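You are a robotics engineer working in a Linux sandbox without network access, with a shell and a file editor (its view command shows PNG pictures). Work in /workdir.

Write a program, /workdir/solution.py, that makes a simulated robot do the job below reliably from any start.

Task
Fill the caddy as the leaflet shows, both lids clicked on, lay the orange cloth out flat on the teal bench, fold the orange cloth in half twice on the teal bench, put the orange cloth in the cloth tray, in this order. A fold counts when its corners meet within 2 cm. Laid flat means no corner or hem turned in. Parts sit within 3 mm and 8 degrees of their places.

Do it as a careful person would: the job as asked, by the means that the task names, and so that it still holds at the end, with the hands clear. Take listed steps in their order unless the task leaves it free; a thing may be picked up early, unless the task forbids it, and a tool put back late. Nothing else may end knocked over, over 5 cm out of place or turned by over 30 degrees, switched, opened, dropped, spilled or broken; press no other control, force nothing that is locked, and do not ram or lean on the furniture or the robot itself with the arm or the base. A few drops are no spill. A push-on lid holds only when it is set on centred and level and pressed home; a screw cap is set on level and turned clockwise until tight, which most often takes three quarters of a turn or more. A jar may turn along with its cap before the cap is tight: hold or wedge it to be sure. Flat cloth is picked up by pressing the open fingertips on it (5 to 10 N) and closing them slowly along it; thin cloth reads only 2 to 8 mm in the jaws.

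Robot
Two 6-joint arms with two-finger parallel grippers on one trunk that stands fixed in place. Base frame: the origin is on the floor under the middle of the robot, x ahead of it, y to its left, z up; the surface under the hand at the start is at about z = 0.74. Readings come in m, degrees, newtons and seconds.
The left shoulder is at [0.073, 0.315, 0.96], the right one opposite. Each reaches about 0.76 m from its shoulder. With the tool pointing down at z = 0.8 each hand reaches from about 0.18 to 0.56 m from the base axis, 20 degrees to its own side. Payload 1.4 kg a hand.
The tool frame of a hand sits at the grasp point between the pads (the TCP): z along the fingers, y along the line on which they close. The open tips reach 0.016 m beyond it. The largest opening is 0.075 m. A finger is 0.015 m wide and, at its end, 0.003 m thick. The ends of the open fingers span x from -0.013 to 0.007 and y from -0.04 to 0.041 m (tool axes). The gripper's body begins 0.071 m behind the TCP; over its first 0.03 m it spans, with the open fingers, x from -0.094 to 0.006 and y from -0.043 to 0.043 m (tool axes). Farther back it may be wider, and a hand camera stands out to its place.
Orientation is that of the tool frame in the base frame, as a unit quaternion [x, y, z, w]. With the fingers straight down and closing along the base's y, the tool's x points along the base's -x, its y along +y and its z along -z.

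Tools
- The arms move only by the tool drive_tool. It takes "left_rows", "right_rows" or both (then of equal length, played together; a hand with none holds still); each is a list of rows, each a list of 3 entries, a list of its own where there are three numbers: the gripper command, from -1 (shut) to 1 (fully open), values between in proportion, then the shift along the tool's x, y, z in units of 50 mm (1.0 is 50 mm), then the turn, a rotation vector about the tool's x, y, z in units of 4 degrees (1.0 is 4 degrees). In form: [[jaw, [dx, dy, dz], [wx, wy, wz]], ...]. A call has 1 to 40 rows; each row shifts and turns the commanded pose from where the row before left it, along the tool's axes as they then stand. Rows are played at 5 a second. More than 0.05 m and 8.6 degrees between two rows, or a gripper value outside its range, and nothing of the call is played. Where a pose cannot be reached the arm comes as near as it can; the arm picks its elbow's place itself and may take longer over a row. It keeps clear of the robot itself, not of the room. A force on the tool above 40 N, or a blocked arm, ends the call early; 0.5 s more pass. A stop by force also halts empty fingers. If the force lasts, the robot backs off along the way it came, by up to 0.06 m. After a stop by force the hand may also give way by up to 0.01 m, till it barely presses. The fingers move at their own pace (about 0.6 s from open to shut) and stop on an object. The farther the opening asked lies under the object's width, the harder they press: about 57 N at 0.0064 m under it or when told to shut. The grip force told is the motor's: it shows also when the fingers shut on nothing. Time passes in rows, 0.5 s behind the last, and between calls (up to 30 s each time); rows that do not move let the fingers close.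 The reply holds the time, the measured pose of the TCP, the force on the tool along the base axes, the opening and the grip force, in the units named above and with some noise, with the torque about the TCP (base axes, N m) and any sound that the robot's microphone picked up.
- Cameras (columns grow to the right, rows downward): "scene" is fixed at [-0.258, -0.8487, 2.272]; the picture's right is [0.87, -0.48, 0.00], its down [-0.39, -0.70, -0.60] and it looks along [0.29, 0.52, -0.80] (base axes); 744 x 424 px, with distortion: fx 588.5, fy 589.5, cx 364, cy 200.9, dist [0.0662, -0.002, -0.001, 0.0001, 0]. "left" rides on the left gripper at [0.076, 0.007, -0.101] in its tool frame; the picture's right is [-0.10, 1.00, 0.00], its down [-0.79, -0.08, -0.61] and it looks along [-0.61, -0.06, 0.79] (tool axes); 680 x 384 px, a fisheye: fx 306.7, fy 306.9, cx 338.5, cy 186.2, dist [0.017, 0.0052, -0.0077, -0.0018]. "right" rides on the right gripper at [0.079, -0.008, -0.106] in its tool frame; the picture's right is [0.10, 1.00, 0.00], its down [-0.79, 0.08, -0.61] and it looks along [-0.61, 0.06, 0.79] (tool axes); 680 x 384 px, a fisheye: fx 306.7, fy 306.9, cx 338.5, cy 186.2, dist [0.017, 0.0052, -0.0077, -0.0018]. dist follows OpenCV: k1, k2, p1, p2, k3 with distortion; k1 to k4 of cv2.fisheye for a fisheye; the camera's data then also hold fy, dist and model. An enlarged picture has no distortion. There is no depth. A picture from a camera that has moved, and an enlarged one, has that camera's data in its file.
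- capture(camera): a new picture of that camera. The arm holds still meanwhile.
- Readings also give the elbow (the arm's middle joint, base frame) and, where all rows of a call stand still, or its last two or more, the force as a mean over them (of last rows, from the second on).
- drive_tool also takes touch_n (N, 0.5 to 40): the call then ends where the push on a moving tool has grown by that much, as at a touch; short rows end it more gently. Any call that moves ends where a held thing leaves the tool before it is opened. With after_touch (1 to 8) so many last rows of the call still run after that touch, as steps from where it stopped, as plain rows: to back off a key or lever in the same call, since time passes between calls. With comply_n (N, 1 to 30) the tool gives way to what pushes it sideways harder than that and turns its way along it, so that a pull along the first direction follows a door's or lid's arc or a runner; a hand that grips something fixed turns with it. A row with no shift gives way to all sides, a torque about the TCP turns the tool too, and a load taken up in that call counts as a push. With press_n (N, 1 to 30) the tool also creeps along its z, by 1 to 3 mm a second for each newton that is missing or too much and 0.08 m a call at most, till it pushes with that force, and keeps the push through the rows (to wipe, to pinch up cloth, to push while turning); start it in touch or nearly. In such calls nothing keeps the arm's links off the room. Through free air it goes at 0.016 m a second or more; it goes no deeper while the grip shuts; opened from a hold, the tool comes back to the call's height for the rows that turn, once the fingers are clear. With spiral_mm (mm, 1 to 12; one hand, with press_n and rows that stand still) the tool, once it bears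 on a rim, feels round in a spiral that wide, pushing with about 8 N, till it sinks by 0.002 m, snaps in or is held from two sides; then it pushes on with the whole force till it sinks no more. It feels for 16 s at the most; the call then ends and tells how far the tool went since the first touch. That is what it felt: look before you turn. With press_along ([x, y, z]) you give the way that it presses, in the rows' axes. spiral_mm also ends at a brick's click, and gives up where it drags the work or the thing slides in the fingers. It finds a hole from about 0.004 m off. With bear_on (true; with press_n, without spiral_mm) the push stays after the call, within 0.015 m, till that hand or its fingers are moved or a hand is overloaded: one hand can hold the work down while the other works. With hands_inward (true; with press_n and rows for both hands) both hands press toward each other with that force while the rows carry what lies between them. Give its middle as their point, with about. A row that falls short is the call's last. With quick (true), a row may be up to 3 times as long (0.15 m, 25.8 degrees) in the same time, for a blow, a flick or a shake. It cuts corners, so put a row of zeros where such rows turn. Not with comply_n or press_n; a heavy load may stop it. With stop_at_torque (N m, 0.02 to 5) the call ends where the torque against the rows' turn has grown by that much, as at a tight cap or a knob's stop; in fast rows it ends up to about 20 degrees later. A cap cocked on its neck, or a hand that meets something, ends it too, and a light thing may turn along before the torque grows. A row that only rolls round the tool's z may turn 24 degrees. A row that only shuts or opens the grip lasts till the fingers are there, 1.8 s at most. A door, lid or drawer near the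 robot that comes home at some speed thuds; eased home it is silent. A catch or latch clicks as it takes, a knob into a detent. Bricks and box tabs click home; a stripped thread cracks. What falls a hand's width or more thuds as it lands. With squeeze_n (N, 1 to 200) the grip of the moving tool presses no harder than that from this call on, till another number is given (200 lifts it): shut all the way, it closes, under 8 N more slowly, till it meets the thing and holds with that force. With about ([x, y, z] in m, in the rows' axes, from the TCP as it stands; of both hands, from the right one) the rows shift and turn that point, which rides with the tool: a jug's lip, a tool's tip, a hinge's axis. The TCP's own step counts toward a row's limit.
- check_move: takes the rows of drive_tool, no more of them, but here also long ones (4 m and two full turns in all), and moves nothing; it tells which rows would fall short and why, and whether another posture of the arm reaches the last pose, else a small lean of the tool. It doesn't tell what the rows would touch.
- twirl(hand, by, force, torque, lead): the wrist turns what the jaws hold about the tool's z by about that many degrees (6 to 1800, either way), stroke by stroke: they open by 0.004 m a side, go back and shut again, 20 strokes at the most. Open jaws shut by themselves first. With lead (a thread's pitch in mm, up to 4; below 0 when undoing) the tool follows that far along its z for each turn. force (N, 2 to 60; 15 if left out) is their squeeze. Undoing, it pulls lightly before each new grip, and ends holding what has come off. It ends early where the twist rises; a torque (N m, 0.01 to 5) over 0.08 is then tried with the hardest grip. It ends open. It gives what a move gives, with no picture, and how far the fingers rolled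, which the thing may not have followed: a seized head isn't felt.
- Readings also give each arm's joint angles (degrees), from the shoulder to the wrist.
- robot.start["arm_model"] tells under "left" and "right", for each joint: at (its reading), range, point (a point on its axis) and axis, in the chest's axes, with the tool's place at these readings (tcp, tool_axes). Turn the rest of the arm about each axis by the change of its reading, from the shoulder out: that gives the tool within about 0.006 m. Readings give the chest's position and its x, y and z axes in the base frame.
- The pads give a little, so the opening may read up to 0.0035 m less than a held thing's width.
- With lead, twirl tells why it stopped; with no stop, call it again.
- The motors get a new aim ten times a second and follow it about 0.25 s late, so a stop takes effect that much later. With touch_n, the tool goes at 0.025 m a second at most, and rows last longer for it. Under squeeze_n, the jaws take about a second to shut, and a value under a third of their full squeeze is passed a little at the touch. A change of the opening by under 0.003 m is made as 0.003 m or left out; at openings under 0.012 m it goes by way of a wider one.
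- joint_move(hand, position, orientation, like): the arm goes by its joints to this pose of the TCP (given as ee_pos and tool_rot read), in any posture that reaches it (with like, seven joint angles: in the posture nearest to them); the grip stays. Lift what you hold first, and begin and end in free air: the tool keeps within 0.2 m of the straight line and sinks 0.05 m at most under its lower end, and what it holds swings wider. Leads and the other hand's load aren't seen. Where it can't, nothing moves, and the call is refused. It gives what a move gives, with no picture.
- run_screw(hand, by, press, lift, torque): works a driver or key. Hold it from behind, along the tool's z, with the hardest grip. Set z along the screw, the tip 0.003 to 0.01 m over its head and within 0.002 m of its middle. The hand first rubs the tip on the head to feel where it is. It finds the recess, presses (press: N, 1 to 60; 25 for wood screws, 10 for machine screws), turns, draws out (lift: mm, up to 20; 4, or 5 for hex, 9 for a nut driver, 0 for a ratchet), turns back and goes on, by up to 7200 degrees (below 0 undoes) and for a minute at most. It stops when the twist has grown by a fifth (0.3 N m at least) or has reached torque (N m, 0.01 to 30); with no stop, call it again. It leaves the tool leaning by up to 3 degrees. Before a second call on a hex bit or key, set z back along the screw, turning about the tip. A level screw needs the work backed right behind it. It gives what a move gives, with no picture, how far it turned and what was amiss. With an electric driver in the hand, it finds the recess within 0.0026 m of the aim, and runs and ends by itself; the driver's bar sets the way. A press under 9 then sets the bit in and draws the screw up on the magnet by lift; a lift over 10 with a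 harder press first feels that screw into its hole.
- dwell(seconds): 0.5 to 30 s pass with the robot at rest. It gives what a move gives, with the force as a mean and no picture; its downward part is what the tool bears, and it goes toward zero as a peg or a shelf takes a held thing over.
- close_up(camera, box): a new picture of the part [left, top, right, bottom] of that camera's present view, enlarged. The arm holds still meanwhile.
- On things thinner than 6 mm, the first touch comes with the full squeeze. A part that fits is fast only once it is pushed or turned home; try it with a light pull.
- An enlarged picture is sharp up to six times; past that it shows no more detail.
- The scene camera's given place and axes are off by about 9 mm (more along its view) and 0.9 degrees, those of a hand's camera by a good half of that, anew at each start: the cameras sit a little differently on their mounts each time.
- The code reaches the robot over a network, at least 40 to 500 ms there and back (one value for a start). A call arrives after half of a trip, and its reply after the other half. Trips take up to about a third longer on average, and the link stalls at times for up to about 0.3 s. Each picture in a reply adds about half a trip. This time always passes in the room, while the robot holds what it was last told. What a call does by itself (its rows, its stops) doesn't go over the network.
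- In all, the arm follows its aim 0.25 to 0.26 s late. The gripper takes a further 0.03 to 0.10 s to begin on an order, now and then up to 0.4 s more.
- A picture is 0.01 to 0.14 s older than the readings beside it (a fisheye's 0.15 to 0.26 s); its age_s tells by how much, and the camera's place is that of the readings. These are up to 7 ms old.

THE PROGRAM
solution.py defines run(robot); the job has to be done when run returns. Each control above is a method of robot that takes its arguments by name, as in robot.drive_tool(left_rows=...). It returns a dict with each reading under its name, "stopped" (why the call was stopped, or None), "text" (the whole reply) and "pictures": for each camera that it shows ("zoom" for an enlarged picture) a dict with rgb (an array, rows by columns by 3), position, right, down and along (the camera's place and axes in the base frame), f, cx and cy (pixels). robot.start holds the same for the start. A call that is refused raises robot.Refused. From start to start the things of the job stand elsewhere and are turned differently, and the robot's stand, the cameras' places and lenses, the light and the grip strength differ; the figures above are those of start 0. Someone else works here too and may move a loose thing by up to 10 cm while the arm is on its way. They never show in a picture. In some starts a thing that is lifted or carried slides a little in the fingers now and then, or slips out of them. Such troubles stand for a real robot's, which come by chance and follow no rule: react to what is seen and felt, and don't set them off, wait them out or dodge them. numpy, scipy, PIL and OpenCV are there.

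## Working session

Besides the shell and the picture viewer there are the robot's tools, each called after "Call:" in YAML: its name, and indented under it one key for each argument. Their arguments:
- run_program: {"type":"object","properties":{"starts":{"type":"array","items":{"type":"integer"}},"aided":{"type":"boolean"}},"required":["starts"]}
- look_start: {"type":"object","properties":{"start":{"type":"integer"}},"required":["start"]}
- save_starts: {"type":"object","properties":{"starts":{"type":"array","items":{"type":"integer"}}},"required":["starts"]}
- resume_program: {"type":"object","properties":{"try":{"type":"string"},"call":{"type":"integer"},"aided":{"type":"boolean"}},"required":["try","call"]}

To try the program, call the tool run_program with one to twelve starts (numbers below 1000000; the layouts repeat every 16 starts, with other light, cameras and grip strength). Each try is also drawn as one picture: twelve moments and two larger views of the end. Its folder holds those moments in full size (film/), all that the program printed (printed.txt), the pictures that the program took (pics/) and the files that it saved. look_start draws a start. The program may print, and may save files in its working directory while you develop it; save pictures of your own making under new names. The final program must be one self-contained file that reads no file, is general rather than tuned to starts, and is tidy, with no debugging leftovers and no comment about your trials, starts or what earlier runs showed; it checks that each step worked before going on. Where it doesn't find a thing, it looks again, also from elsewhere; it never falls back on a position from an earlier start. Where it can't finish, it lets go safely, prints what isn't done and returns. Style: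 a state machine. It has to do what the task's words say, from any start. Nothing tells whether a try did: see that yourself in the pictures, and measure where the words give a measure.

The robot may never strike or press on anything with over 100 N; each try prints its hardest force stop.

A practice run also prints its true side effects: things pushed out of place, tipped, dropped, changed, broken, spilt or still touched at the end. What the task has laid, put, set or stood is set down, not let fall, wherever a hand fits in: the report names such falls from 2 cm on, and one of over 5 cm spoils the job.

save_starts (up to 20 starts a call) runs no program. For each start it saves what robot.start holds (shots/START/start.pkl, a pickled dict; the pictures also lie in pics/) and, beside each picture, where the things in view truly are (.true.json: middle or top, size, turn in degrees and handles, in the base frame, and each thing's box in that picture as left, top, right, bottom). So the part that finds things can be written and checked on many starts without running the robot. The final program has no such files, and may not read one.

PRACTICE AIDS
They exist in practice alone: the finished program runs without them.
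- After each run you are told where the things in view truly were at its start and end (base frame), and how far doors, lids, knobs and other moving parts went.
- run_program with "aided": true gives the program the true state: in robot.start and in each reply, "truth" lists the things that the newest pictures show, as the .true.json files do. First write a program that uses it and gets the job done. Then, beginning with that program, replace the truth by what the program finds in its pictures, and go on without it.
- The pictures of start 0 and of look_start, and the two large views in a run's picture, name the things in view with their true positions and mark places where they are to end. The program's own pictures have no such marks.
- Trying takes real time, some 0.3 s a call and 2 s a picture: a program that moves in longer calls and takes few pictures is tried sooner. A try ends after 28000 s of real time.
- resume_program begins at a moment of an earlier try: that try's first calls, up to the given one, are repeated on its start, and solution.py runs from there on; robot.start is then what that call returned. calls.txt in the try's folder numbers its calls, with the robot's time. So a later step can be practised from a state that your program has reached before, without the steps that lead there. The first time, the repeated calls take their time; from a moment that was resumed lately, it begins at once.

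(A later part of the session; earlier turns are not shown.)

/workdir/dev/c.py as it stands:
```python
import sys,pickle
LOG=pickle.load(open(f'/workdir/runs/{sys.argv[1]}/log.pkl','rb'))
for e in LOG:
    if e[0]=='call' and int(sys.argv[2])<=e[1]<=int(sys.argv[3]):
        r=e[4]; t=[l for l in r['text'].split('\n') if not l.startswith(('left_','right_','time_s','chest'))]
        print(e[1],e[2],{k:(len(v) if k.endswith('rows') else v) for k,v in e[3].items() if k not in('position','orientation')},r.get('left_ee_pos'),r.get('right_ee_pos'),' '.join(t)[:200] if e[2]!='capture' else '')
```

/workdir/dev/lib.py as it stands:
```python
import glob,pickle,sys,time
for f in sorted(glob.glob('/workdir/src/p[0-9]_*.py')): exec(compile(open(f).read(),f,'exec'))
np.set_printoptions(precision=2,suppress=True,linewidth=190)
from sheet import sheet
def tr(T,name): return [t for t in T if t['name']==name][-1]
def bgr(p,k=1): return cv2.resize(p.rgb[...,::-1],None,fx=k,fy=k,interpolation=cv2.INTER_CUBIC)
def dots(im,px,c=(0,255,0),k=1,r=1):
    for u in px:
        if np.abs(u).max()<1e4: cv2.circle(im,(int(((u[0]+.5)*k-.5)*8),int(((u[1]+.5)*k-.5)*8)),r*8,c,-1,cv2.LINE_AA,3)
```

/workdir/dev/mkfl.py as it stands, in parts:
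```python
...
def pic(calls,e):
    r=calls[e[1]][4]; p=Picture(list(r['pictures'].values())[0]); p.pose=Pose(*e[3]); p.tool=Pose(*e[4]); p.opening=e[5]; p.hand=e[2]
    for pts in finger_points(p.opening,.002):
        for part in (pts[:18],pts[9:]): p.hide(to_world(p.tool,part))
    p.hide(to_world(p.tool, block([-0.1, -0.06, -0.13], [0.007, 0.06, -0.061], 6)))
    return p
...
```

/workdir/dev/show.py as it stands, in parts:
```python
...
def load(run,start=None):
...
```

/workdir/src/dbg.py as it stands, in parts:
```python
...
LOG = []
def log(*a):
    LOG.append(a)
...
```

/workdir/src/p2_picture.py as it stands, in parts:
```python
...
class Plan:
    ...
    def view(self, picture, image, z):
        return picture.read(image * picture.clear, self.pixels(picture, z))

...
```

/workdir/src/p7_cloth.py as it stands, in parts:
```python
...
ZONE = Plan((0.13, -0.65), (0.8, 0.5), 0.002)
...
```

View /workdir/v/a.png

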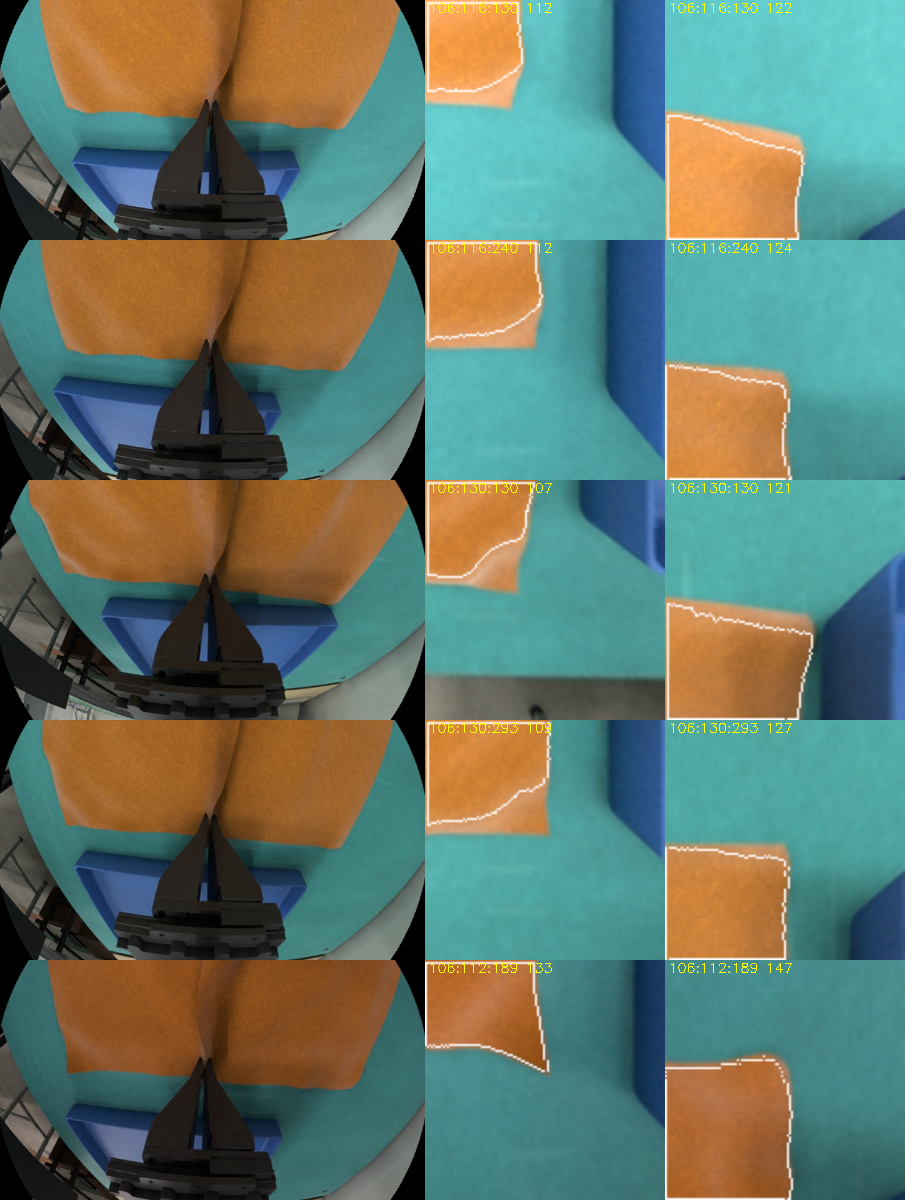

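```bash
cd /workdir/src; cat p2_picture.py; grep -n "COLOUR\|orange" p*_*.py
```

```text
# ------------------------------------------------------------------ pictures

HUES = {"red": (-12, 14), "orange": (17, 39), "yellow": (42, 68), "green": (100, 150),
        "teal": (155, 194), "blue": (200, 235)}
Outline = namedtuple("Outline", "points tangents inward")
Edges = namedtuple("Edges", "points misses slopes tried")


class Picture:
    """A picture with its lens and the pose of its camera."""

    def __init__(self, data):
        self.rgb = data["rgb"]
        self.pose = Pose(np.array(data["position"], float),
                         squared_up(np.array([data["right"], data["down"], data["along"]]).T))
        self.focal = np.array([data["f"], data.get("fy", data["f"])])
        self.centre = np.array([data["cx"], data["cy"]])
        self.fisheye = data.get("model") == "fisheye"
        self.dist = np.array(data.get("dist", np.zeros(4)), float)
        self.size = np.array(self.rgb.shape[1::-1])
        self.zoom = self.focal[0] / 307
        smooth = cv2.GaussianBlur(self.rgb.astype(np.float32) / 255, (0, 0), 0.7)
        self.hue, self.saturation, self.value = cv2.split(cv2.cvtColor(smooth, cv2.COLOR_RGB2HSV))
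        light = (self.rgb.astype(np.float32) / 255) ** 2.2
        self.light = cv2.GaussianBlur(light, (0, 0), 0.7) * (100 / np.percentile(light[::4, ::4, 1], 70))
        self.tints = self.light @ np.float32([[1.5, 0, 0], [-0.35, -1, 0.4], [0, 1, 0]])
        self.clear = np.zeros(self.rgb.shape[:2], np.uint8)
        self.clear[2:-2, 2:-2] = 1
        if self.fisheye:
            rows, columns = np.indices(self.clear.shape)
            self.clear[np.hypot(columns - self.centre[0], rows - self.centre[1]) > 1.06 * self.focal[0]] = 0

    def _bend(self, square):
        k = self.dist
        square = np.minimum(square, 2.1)
        return 1 + square * (k[0] + square * (k[1] + square * (k[2] + square * k[3])))

    def project(self, points):
        local = to_local(self.pose, points)
        flat, depth = local[..., :2], local[..., 2:]
        if self.fisheye:
            off = norm(flat)[..., None] + 1e-12
            angle = np.arctan2(off, depth)
            return flat / off * angle * self._bend(angle ** 2) * self.focal + self.centre
        return flat / np.maximum(depth, 1e-3) * self.focal + self.centre

    def rays(self, pixels):
        flat = (np.asarray(pixels, float) - self.centre) / self.focal
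        if not self.fisheye:
            return unit(np.concatenate([flat, np.ones_like(flat[..., :1])], -1)) @ self.pose.R.T
        angle = off = norm(flat)[..., None] + 1e-12
        for _ in range(5):
            angle = off / self._bend(angle ** 2)
        return np.concatenate([flat / off * np.sin(angle), np.cos(angle)], -1) @ self.pose.R.T

    def on_plane(self, pixels, z):
        rays = self.rays(pixels)
        return self.pose.p + rays * (z - self.pose.p[2]) / np.minimum(rays[..., 2:], -1e-3)

    def colour(self, name):
        """The mask of one colour."""
        if name == "dark":
            return (self.value < 0.42) & (self.saturation < 0.33)
        if name == "pale":
            return (self.value > 0.3) & (self.saturation < 0.29)
        if name == "bare":
            return self.saturation < 0.33
        low, high = HUES[name]
        floor = {"teal": 0.28, "orange": 0.55, "yellow": 0.5, "red": 0.45}.get(name, 0.38)
        return ((self.hue - low) % 360 < high - low) & (self.saturation > floor) & (self.value > 0.12)

    def mix(self, *weights):
        """A weighted sum of the channels, in linear light scaled to the picture's middle brightness."""
        return self.light @ np.float32(weights)

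    @staticmethod
    def read(image, pixels, outside=0.0):
        """An image's values at an array of pixels."""
        pixels = np.asarray(pixels, np.float32)
        grid = pixels if pixels.ndim == 3 else pixels.reshape(-1, 1, 2)
        values = cv2.remap(image.astype(np.float32), grid, None, cv2.INTER_LINEAR,
                           borderMode=cv2.BORDER_CONSTANT, borderValue=[outside] * 3)
        return values.reshape(pixels.shape[:-1] + image.shape[2:])

    def shape(self, points):
        """The mask of the convex body that these points span."""
        mask = np.zeros_like(self.clear)
        points = points[to_local(self.pose, points)[:, 2] > (-0.02 if self.fisheye else 0.005)]
        if len(points) > 2:
            pixels = np.rint(self.project(points).clip(-20000, 20000)).astype(np.int32)
            cv2.fillConvexPoly(mask, cv2.convexHull(pixels), 1)
        return mask

    def hide(self, points):
        self.clear[self.shape(points) > 0] = 0

    def edges(self, image, outline, reach, floor):
        """Find where an image rises on the way out across an outline; any change counts in a colour image."""
        points, tangents, inward = outline
        at = self.project(points)
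        along = unit(self.project(points + tangents * 1e-4) - at)
        out = along[:, ::-1] * [1, -1]
        out *= -np.sign(((self.project(points + inward * 1e-4) - at) * out).sum(1))[:, None]
        seen = np.all([self.read(self.clear, at + out * side) > 0.99 for side in (-2, 2)], 0) if len(at) else []
        if not np.any(seen):
            return Edges(np.zeros((0, 3)), np.zeros(0), np.zeros((0, 3)), 0)
        points, at, along, out = points[seen], at[seen], along[seen], out[seen]
        steps = np.arange(-reach - 3, reach + 3.01, 0.5)
        lines = at[:, None] + out[:, None] * steps[:, None]
        profile = sum(self.read(image, lines + along[:, None] * side) for side in (-1.5, 0, 1.5)) / 3
        rise = gaussian_filter1d(profile, 1.4, axis=1, order=1) * 2
        rise = (norm(rise) if rise.ndim == 3 else rise) * (self.read(self.clear, lines) > 0.99)
        peaks = (rise >= np.roll(rise, 1, 1)) & (rise >= np.roll(rise, -1, 1)) & (np.abs(steps) <= reach)
        best = (rise * peaks * np.exp(-0.5 * (steps / reach) ** 2)).argmax(1).clip(1, len(steps) - 2)
        rows = np.arange(len(at))
        before, peak, after = (rise[rows, best + k] for k in (-1, 0, 1))
        found = peaks[rows, best] & (peak > floor) & (before != 0) & (after != 0)
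        offset = steps[best] + 0.25 * (before - after) / np.minimum(before - 2 * peak + after, -1e-9)
        slopes = np.stack([((self.project(points + axis * 1e-5) - at) * out).sum(1) for axis in np.eye(3)], 1) / 1e-5
        return Edges(points[found], -offset[found], slopes[found], len(at))


def joined(outlines):
    return Outline(*map(np.vstack, zip(*outlines)))


def placed(pose, outline):
    return Outline(to_world(pose, outline.points), outline.tangents @ pose.R.T, outline.inward @ pose.R.T)


def segment(a, b, inward, spacing, spare=0.002):
    length = norm(b - a)
    parts = np.linspace(spare, length - spare, max(int(length / spacing), 2))[:, None] / length
    return Outline(a + (b - a) * parts, np.tile(unit(b - a), (len(parts), 1)), np.tile(inward, (len(parts), 1)))


def circle(centre, radius, count=32):
    angles = np.arange(count) * 2 * np.pi / count
    out = np.column_stack([np.cos(angles), np.sin(angles), np.zeros(count)])
    return Outline(centre + radius * out, np.cross(UP, out), -out)


def block(low, high, count=2):
    """A lattice of points that fills a box."""
    return np.array(list(itertools.product(*np.linspace(low, high, count).T)))


def finger_points(opening, margin=0.0):
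    """Points on each of the two fingers, in tool axes: slices of nine from the tip to the root."""
    slices = ((TIP + margin, -0.007, 0.003), (-0.012, -0.026, 0.008), (-0.03, -0.039, 0.015), (-0.05, -0.06, 0.024),
              (-0.071, -0.094, 0.026))
    points = np.vstack([np.unique(block([back - margin, -margin, z], [0.006 + margin, thick + margin, z], 3), axis=0)
                        for z, back, thick in slices]) + [0, opening / 2, 0]
    return points, points * [1, -1, 1]


def hand_points(opening):
    """Points on the fingers, and points on the gripper's body and camera, in tool axes."""
    fingers = np.vstack([np.vstack([points, (points[:-9] + points[9:]) / 2]) for points in finger_points(opening)])
    body = block([-0.094, -0.055, -0.13], [0.006, 0.055, -0.071], 5)
    shell = (np.abs(body - body.mean(0)) > np.ptp(body, axis=0) * 0.49).any(1)
    return fingers, np.vstack([body[shell], block([0.05, -0.025, -0.135], [0.098, 0.025, -0.097], 3)])


def robust_step(misses, slopes, offset, information, scale, noise):
    """The change of parameters that best cancels the misses, given a prior; and the information after it."""
    step = np.zeros(len(offset))
    for widen in (4, 2, 1, 1, 1):
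        weights = 1 / (1 + ((misses + slopes @ step) / (scale * widen)) ** 2) ** 2 / noise ** 2
        total = slopes.T @ (weights[:, None] * slopes) + information
        step = -np.linalg.solve(total, slopes.T @ (weights * misses) + information @ offset)
    return step, total


class Plan:
    """A grid over the bench, on which pictures are seen from above."""

    def __init__(self, low, high, cell):
        self.low, self.cell = np.array(low), cell
        self.xy = np.stack(np.meshgrid(*(np.arange(a, b, cell) for a, b in zip(low, high)), indexing="ij"), -1)

    def pixels(self, picture, z):
        return picture.project(np.dstack([self.xy, np.full(self.xy.shape[:2], z)]))

    def view(self, picture, image, z):
        return picture.read(image * picture.clear, self.pixels(picture, z))

    def index(self, points):
        return (np.asarray(points)[..., :2] - self.low) / self.cell

    def place(self, index):
        return self.low + np.asarray(index) * self.cell
p2_picture.py:5:HUES = {"red": (-12, 14), "orange": (17, 39), "yellow": (42, 68), "green": (100, 150),
p2_picture.py:71:        floor = {"teal": 0.28, "orange": 0.55, "yellow": 0.5, "red": 0.45}.get(name, 0.38)
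p5_parts.py:174:        orange, teal = (np.max([SHELF.view(picture, picture.colour(name), BENCH_Z) for picture in pictures], 0) > 0.5
p5_parts.py:175:                        for name in ("orange", "teal"))
p5_parts.py:176:        for name, patch, size in (("cloth", orange & ~teal, 5), ("covered", ~teal, 19)):
p7_cloth.py:106:        """The largest patch that some picture shows orange and none shows as bench or tray."""
p7_cloth.py:107:        orange, teal, blue = (np.max([plan.view(picture, picture.colour(name), z) for picture in pictures], 0) > 0.5
p7_cloth.py:108:                              for name in ("orange", "teal", "blue"))
p7_cloth.py:109:        outlines = cv2.findContours(np.uint8(orange & ~teal & ~blue), cv2.RETR_EXTERNAL, cv2.CHAIN_APPROX_NONE)[0]
```

```bash
cd /workdir/dev; cat > sat.py <<'EOF'
from mkfl import *
d=sys.argv[1]; LOG=pickle.load(open(d+'/log.pkl','rb')); calls={e[1]:e for e in LOG if e[0]=='call'}; looks={e[1]:e for e in LOG if e[0]=='look'}
ns=[int(e[1].split()[2]) for e in LOG if e[0]=='say' and e[1].startswith(('  flaps','see '))]
ns+=[int(e[1].split()[1]) for e in LOG if e[0]=='say' and e[1].startswith(('  far','  top'))]
ins=[];outs=[];hs=[]
for n in sorted(set(ns))[::2]:
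    if n not in looks: continue
    p=pic(calls,looks[n])
    T=[t for t in calls[n][4].get('truth',[]) if t['name']=='orange cloth']
    if not T: continue
    v=lambda im:ZONE.view(p,im,.742)
    hue=((p.hue-12)%360<32)&(p.value>.12)
    core=v(hue&(p.saturation>.55))>.5
    k,lab,st,_=cv2.connectedComponentsWithStats(np.uint8(core))
    if k<2: continue
    core=lab==1+st[1:,4].argmax()
    nearc=cv2.dilate(np.uint8(core),np.ones((25,25)))>0
    S=ZONE.view(p,p.saturation,.742); H=cv2.erode(np.uint8(v(hue&(p.saturation>.15))>.99),np.ones((3,3)))>0
    ins.append(np.percentile(S[H&nearc],[.2,1,50])); o=S[H&~nearc]; outs.append((n,len(o),*(np.percentile(o,[50,99]) if len(o) else (0,0))))
    hs.append(np.percentile(ZONE.view(p,p.hue,.742)[H&core],[.5,99.5]))
ins=np.array(ins); outs=np.array(outs); hs=np.array(hs)
print(d[-12:],'in min',ins.min(0),'out n',outs[:,1].max(),outs[outs[:,1]>20][:,2:].max(0) if (outs[:,1]>20).any() else '','hue',hs[:,0].min().round(),hs[:,1].max().round())
EOF
ls -d ../runs/106_start* ../runs/104_start* | xargs -P2 -n1 python3 sat.py
```

```text
/104_start64 in min [0.17 0.22 0.7 ] out n 4538.0 [0.67 0.81] hue 24.0 30.0
/104_start65 in min [0.47 0.49 0.63] out n 2600.0 [0.75 0.8 ] hue 24.0 33.0
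/104_start66 in min [0.49 0.5  0.64] out n 6310.0 [0.68 0.79] hue 23.0 32.0
/104_start67 in min [0.48 0.52 0.71] out n 2613.0 [0.67 0.79] hue 25.0 31.0
/104_start68 in min [0.42 0.45 0.67] out n 2440.0 [0.69 0.78] hue 24.0 32.0
/104_start70 in min [0.39 0.42 0.67] out n 2376.0 [0.67 0.77] hue 25.0 32.0
/104_start71 in min [0.46 0.52 0.7 ] out n 3560.0 [0.66 0.78] hue 24.0 30.0
/104_start72 in min [0.46 0.49 0.7 ] out n 2434.0 [0.68 0.78] hue 24.0 30.0
/104_start73 in min [0.22 0.32 0.71] out n 3884.0 [0.63 0.79] hue 21.0 30.0
/104_start74 in min [0.48 0.51 0.66] out n 3044.0 [0.75 0.8 ] hue 23.0 31.0
/104_start75 in min [0.43 0.47 0.64] out n 2563.0 [0.62 0.74] hue 24.0 31.0
106_start112 in min [0.44 0.47 0.68] out n 5103.0 [0.61 0.76] hue 22.0 30.0
106_start114 in min [0.48 0.53 0.74] out n 1733.0 [0.31 0.49] hue 24.0 29.0
106_start120 in min [0.52 0.54 0.77] out n 3348.0 [0.28 0.58] hue 23.0 30.0
106_start116 in min [0.44 0.47 0.66] out n 2612.0 [0.64 0.76] hue 25.0 31.0
106_start124 in min [0.46 0.5  0.67] out n 3648.0 [0.65 0.88] hue 23.0 30.0
106_start127 in min [0.48 0.52 0.7 ] out n 10865.0 [0.36 0.51] hue 24.0 30.0
106_start128 in min [0.4  0.42 0.72] out n 12.0  hue 25.0 31.0
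106_start130 in min [0.43 0.49 0.66] out n 2481.0 [0.69 0.8 ] hue 25.0 31.0
106_start132 in min [0.47 0.54 0.68] out n 2376.0 [0.68 0.78] hue 24.0 31.0
106_start136 in min [0.51 0.53 0.77] out n 2283.0 [0.37 0.5 ] hue 24.0 30.0
106_start140 in min [0.45 0.47 0.65] out n 1449.0 [0.65 0.76] hue 25.0 31.0
106_start143 in min [0.21 0.56 0.76] out n 6783.0 [0.29 0.68] hue 22.0 30.0Traceback (most recent call last):
  File "/workdir/dev/sat.py", line 22, in <module>
    print(d[-12:],'in min',ins.min(0),'out n',outs[:,1].max(),outs[outs[:,1]>20][:,2:].max(0) if (outs[:,1]>20).any() else '','hue',hs[:,0].min().round(),hs[:,1].max().round())
                           ~~~~~~~^^^
    return umr_minimum(a, axis, None, out, keepdims, initial, where)
ValueError: zero-size array to reduction operation minimum which has no identity
```

```bash
cd /workdir/dev; cat > sat2.py <<'EOF'
from mkfl import *
ims=[]
for a in sys.argv[1:]:
    run,s=a.split(':')
    LOG=pickle.load(open(f'/workdir/runs/{run}_start{s}/log.pkl','rb')); calls={e[1]:e for e in LOG if e[0]=='call'}; looks={e[1]:e for e in LOG if e[0]=='look'}
    ns=[int(e[1].split()[2]) for e in LOG if e[0]=='say' and e[1].startswith(('see '))]
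    best=[]
    for n in [m for n in ns[:4]+ns[-2:] for m in (n,n-1) if m in looks]:
        p=pic(calls,looks[n]); hue=((p.hue-17)%360<22)&(p.value>.12); m=hue&(p.saturation>.4)&(p.saturation<=.55)
        im=np.uint8(p.rgb[...,::-1]).copy(); im[m]=(255,0,255); best.append(((ZONE.view(p,m,.742)>.5).sum(),n,im))
    best.sort(key=lambda b:-b[0]); ims.append(np.hstack([cv2.resize(b[2],(510,288)) for b in best[:2]])); print(a,[b[:2] for b in best[:2]])
    del LOG,calls,looks
cv2.imwrite('/workdir/v/a.png',np.vstack(ims))
EOF
python3 sat2.py 106:127 106:136 106:143 106:120
```

```text
106:127 [(np.int64(729), 224), (np.int64(363), 44)]
106:136 [(np.int64(439), 109), (np.int64(424), 62)]
106:143 [(np.int64(1494), 206), (np.int64(446), 96)]
106:120 [(np.int64(1457), 208), (np.int64(659), 64)]
```

View /workdir/v/a.png

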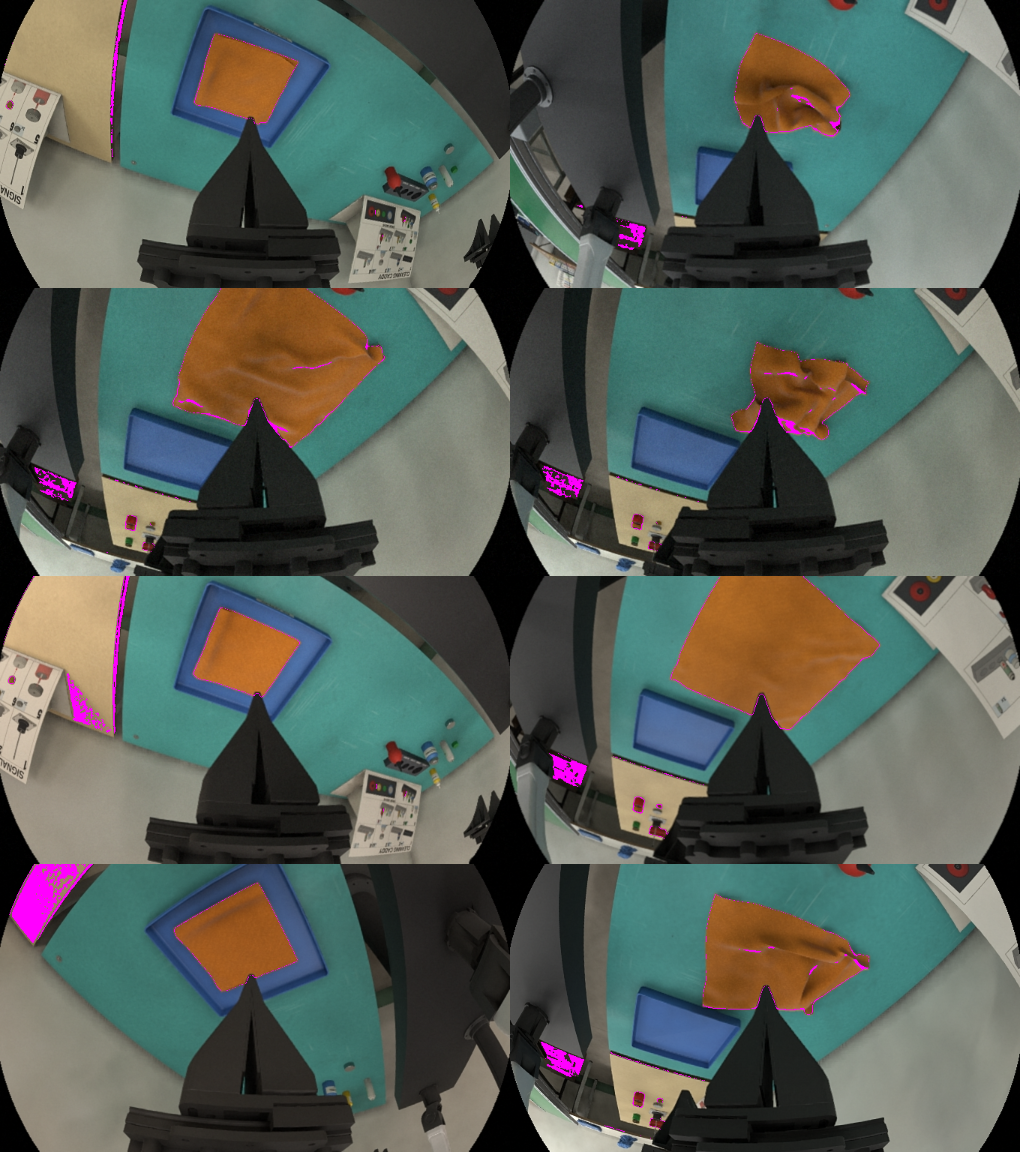

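```bash
cd /workdir/dev; python3 c.py 106_start127 56 72 | cut -c1-330; grep -E "^see|pinch|drop|TROU|checkp" ../runs/106_start128/say.txt | cut -c1-140;  grep -E "^see|TROU|checkp" ../runs/106_start124/say.txt | cut -c1-140
```

```text
56 drive_tool {'left_rows': 2, 'right_rows': 2} [0.3523, 0.0638, 0.7681] [0.384, -0.0638, 0.7578] left joints allow a turn about the tool's z of: [100.0, -140.0] right joints allow a turn about the tool's z of: [100.0, -130.0] head pan, tilt: [-3.3, 60.8]
57 drive_tool {'left_rows': 38, 'right_rows': 38} [0.3975, 0.0618, 1.0781] [0.3973, -0.07, 1.0777] left joints allow a turn about the tool's z of: [130.0, -110.0] right joints allow a turn about the tool's z of: [140.0, -100.0] head pan, tilt: [-3.3, 60.8]
58 drive_tool {'left_rows': 9, 'right_rows': 9} [0.3972, 0.0726, 1.078] [0.3989, -0.0776, 1.0741] left joints allow a turn about the tool's z of: [140.0, -100.0] right joints allow a turn about the tool's z of: [140.0, -100.0] head pan, tilt: [-3.3, 60.8]
59 drive_tool {'left_rows': 7, 'right_rows': 7} [0.4, 0.082, 1.0802] [0.3996, -0.081, 1.0767] left joints allow a turn about the tool's z of: [120.0, -120.0] right joints allow a turn about the tool's z of: [120.0, -120.0] head pan, tilt: [-3.3, 60.8]
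60 drive_tool {'left_rows': 40, 'right_rows': 40} [0.487, 0.0798, 0.9549] [0.4821, -0.079, 0.9537] left joints allow a turn about the tool's z of: [90.0, -150.0] right joints allow a turn about the tool's z of: [100.0, -130.0] head pan, tilt: [-3.3, 60.8]
61 drive_tool {'left_rows': 29, 'right_rows': 29} [0.2564, 0.0693, 0.7799] [0.2579, -0.0765, 0.779] left joints allow a turn about the tool's z of: [50.0, -140.0] right joints allow a turn about the tool's z of: [80.0, -20.0] head pan, tilt: [-3.3, 60.8]
62 drive_tool {'left_rows': 4, 'right_rows': 4} [0.2528, 0.0769, 0.7775] [0.2527, -0.0808, 0.779] left joints allow a turn about the tool's z of: [40.0, -140.0] right joints allow a turn about the tool's z of: [80.0, -20.0] head pan, tilt: [-3.3, 60.8]
63 drive_tool {'left_rows': 9, 'right_rows': 9} [0.2563, 0.0765, 0.8499] [0.2582, -0.082, 0.8464] left joints allow a turn about the tool's z of: [100.0, -140.0] right joints allow a turn about the tool's z of: [70.0, -10.0] head pan, tilt: [-3.3, 60.8]
64 drive_tool {'left_rows': 2, 'right_rows': 2} [0.2582, 0.0751, 0.8874] [0.2601, -0.0807, 0.8815] left joints allow a turn about the tool's z of: [100.0, -140.0] right joints allow a turn about the tool's z of: [70.0, -10.0] head pan, tilt: [-3.3, 60.8]
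65 drive_tool {'left_rows': 20, 'right_rows': 20} [0.2562, 0.0769, 0.8871] [0.2927, -0.0936, 0.969] left joints allow a turn about the tool's z of: [100.0, -140.0] right joints allow a turn about the tool's z of: [110.0, -30.0] head pan, tilt: [-3.3, 60.8] stops so far: 1 stopped in row 11 (left han
66 drive_tool {'left_rows': 4, 'right_rows': 4} [0.2563, 0.077, 0.8871] [0.2927, -0.0927, 0.9688] left joints allow a turn about the tool's z of: [100.0, -140.0] right joints allow a turn about the tool's z of: [110.0, -30.0] head pan, tilt: [-3.3, 60.8] stops so far: 1
67 drive_tool {'right_rows': 11} [0.2564, 0.0769, 0.8871] [0.2743, -0.4017, 0.9967] right joints allow a turn about the tool's z of: [120.0, -120.0] head pan, tilt: [-3.3, 60.8] stops so far: 1
68 drive_tool {'left_rows': 5} [0.2568, 0.0766, 0.957] [0.2735, -0.4015, 0.997] left joints allow a turn about the tool's z of: [100.0, -140.0] head pan, tilt: [-3.3, 60.8] stops so far: 1
69 drive_tool {'left_rows': 20} [0.2878, 0.4068, 1.0033] [0.2732, -0.4015, 0.9969] left joints allow a turn about the tool's z of: [120.0, -120.0] head pan, tilt: [-3.3, 60.8] stops so far: 1
70 drive_tool {'left_rows': 16, 'right_rows': 16} [0.4242, 0.1099, 1.0213] [0.4376, -0.0926, 0.9785] left joints allow a turn about the tool's z of: [90.0, -150.0] right joints allow a turn about the tool's z of: [150.0, -90.0] head pan, tilt: [-3.3, 60.8] stops so far: 1
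71 capture {'camera': 'left'} None None 
72 capture {'camera': 'right'} None None 
checkpoint 30 choose_part t=65
see cloth 38 A0.30 U0.708 at [364, -37] len [143, 212, 116, 213] blunt [18, 6, -2, 15] T open 0.31 top 57
checkpoint 38 spread_cloth t=0
  drop 53 l -68/40/-0 w1.6 [266, 61, 766] r -8/-12/-0 w1.8 [263, -47, 762]
see cloth 62 A0.53 U0.479 at [372, 2] len [183, 292, 226, 308] blunt [5, 40, -14, 34] T open 0.52 top 40
checkpoint 62 spread_cloth t=0
  drop 74 l -100/0/-0 w3.0 [264, 106, 762] r -3/-8/-0 w3.7 [266, -95, 763]
see cloth 83 A0.67 U0.337 at [352, 4] len [248, 235, 243, 255] blunt [-13, -27, -4, 1] T open 0.65 top 33
checkpoint 83 spread_cloth t=0
  drop 97 l 22/32/-0 w1.8 [612, 98, 759] r 10/39/-0 w2.5 [609, -83, 757]
see cloth 106 A0.70 U0.310 at [485, 26] len [231, 287, 235, 278] blunt [8, 7, 1, -16] T open 0.70 top 33
checkpoint 106 spread_cloth t=0
  drop 118 l -87/0/-0 w3.0 [264, 123, 764] r -15/-8/-0 w4.1 [267, -111, 762]
see cloth 127 A0.71 U0.309 at [347, 19] len [283, 245, 307, 212] blunt [-1, 1, 1, 8] T open 0.70 top 35
checkpoint 127 drag_cloth t=0
see cloth 145 A0.78 U0.313 at [511, 0] len [311, 261, 301, 213] blunt [-4, 8, -4, -8] T open 0.77 top 25
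checkpoint 145 drag_cloth t=0
see cloth 160 A0.78 U0.294 at [397, 37] len [303, 257, 309, 218] blunt [-9, 2, -4, -1] T open 0.78 top 23
checkpoint 160 spread_cloth t=0
TROUBLE spread_cloth 169 Trouble('the cloth is not in the fingers') shut 
see cloth 180 A0.73 U0.331 at [400, 35] len [314, 251, 277, 210] blunt [-2, 9, -5, -12] T open 0.73 top 21
checkpoint 180 spread_cloth t=0
  drop 190 l -46/-4/-0 w2.5 [264, 141, 765] r 44/-4/1 w2.8 [265, -124, 764]
see cloth 199 A0.71 U0.344 at [365, 14] len [271, 247, 314, 206] blunt [-14, -18, 10, 4] T open 0.70 top 31
checkpoint 199 drag_cloth t=0
see cloth 217 A0.75 U0.317 at [509, -3] len [309, 238, 299, 211] blunt [-10, -5, -6, -8] T open 0.74 top 24
checkpoint 217 drag_cloth t=0
see cloth 232 A0.77 U0.281 at [415, 45] len [293, 249, 312, 224] blunt [-6, -9, 1, -2] T open 0.78 top 25
checkpoint 232 spread_cloth t=0
TROUBLE spread_cloth 243 Trouble('the cloth is not in the fingers') shut 
see cloth 254 A0.74 U0.309 at [416, 43] len [305, 249, 291, 211] blunt [-6, 0, -3, -4] T open 0.74 top 24
checkpoint 254 spread_cloth t=0
TROUBLE spread_cloth 268 Trouble('the cloth is not in the fingers') swing 
see cloth 279 A0.75 U0.257 at [392, -12] len [284, 223, 275, 282] blunt [9, -35, -3, 21] T open 0.73 top 37
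checkpoint 279 spread_cloth t=0
  drop 294 l 20/26/0 w2.1 [604, 114, 755] r -99/-36/1 w1.8 [613, -102, 766]
checkpoint 32 choose_part t=67
see cloth 40 A0.32 U0.705 at [397, -107] len [212, 235, 69, 227] blunt [27, 10, 0, 2] T open 0.33 top 67
checkpoint 40 spread_cloth t=0
see cloth 68 A0.79 U0.289 at [415, -88] len [229, 267, 278, 322] blunt [21, -32, 5, 5] T open 0.77 top 35
checkpoint 68 spread_cloth t=0
see cloth 92 A0.94 U0.192 at [411, -100] len [307, 258, 307, 319] blunt [24, -25, 6, 8] T0 open 0.92 top 28
checkpoint 92 drag_cloth t=0
see cloth 108 A0.98 U0.046 at [470, -124] len [306, 310, 300, 296] blunt [15, 3, 7, -7] T0 open 0.96 top 15
checkpoint 108 drag_cloth t=0
see cloth 123 A0.98 U0.158 at [426, -107] len [323, 310, 272, 305] blunt [14, 3, 5, -16] T0 open 0.97 top 10
checkpoint 123 spread_cloth t=0
see cloth 144 A0.94 U0.160 at [489, -96] len [319, 296, 268, 305] blunt [17, 5, -14, -4] T0 open 0.90 top 30
checkpoint 144 drag_cloth t=0
see cloth 160 A1.00 U0.102 at [434, -90] len [308, 310, 312, 298] blunt [1, 3, 1, 19] T3 open 0.97 top 28
checkpoint 160 drag_cloth t=0
see cloth 176 A1.00 U0.065 at [467, -91] len [318, 307, 303, 298] blunt [7, 5, -1, -2] T open 0.98 top 27
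checkpoint 176 drag_cloth t=0
see cloth 192 A1.00 U0.100 at [434, -82] len [309, 312, 308, 294] blunt [3, 3, 0, 10] T open 0.97 top 28
checkpoint 192 spread_cloth t=0
see cloth 214 A0.85 U0.204 at [427, -105] len [299, 240, 299, 301] blunt [0, -20, 4, 1] T open 0.85 top 37
checkpoint 214 drag_cloth t=0
see cloth 230 A1.01 U0.112 at [475, -105] len [329, 308, 292, 303] blunt [11, 2, 3, -7] T open 0.98 top 27
checkpoint 230 drag_cloth t=0
see cloth 246 A0.99 U0.051 at [440, -104] len [315, 306, 299, 299] blunt [3, 0, 5, -7] T open 0.97 top 27
checkpoint 246 fold_once t=0
TROUBLE fold_once 256 Trouble('the cloth has bunched at the fingers') _c 
see cloth 269 A0.88 U0.140 at [439, -108] len [298, 281, 307, 264] blunt [-4, 1, 5, -1] T open 0.86 top 29
checkpoint 269 drag_cloth t=0
see cloth 285 A1.00 U0.045 at [479, -100] len [299, 308, 313, 300] blunt [-8, 4, 2, 3] T open 0.98 top 28
```

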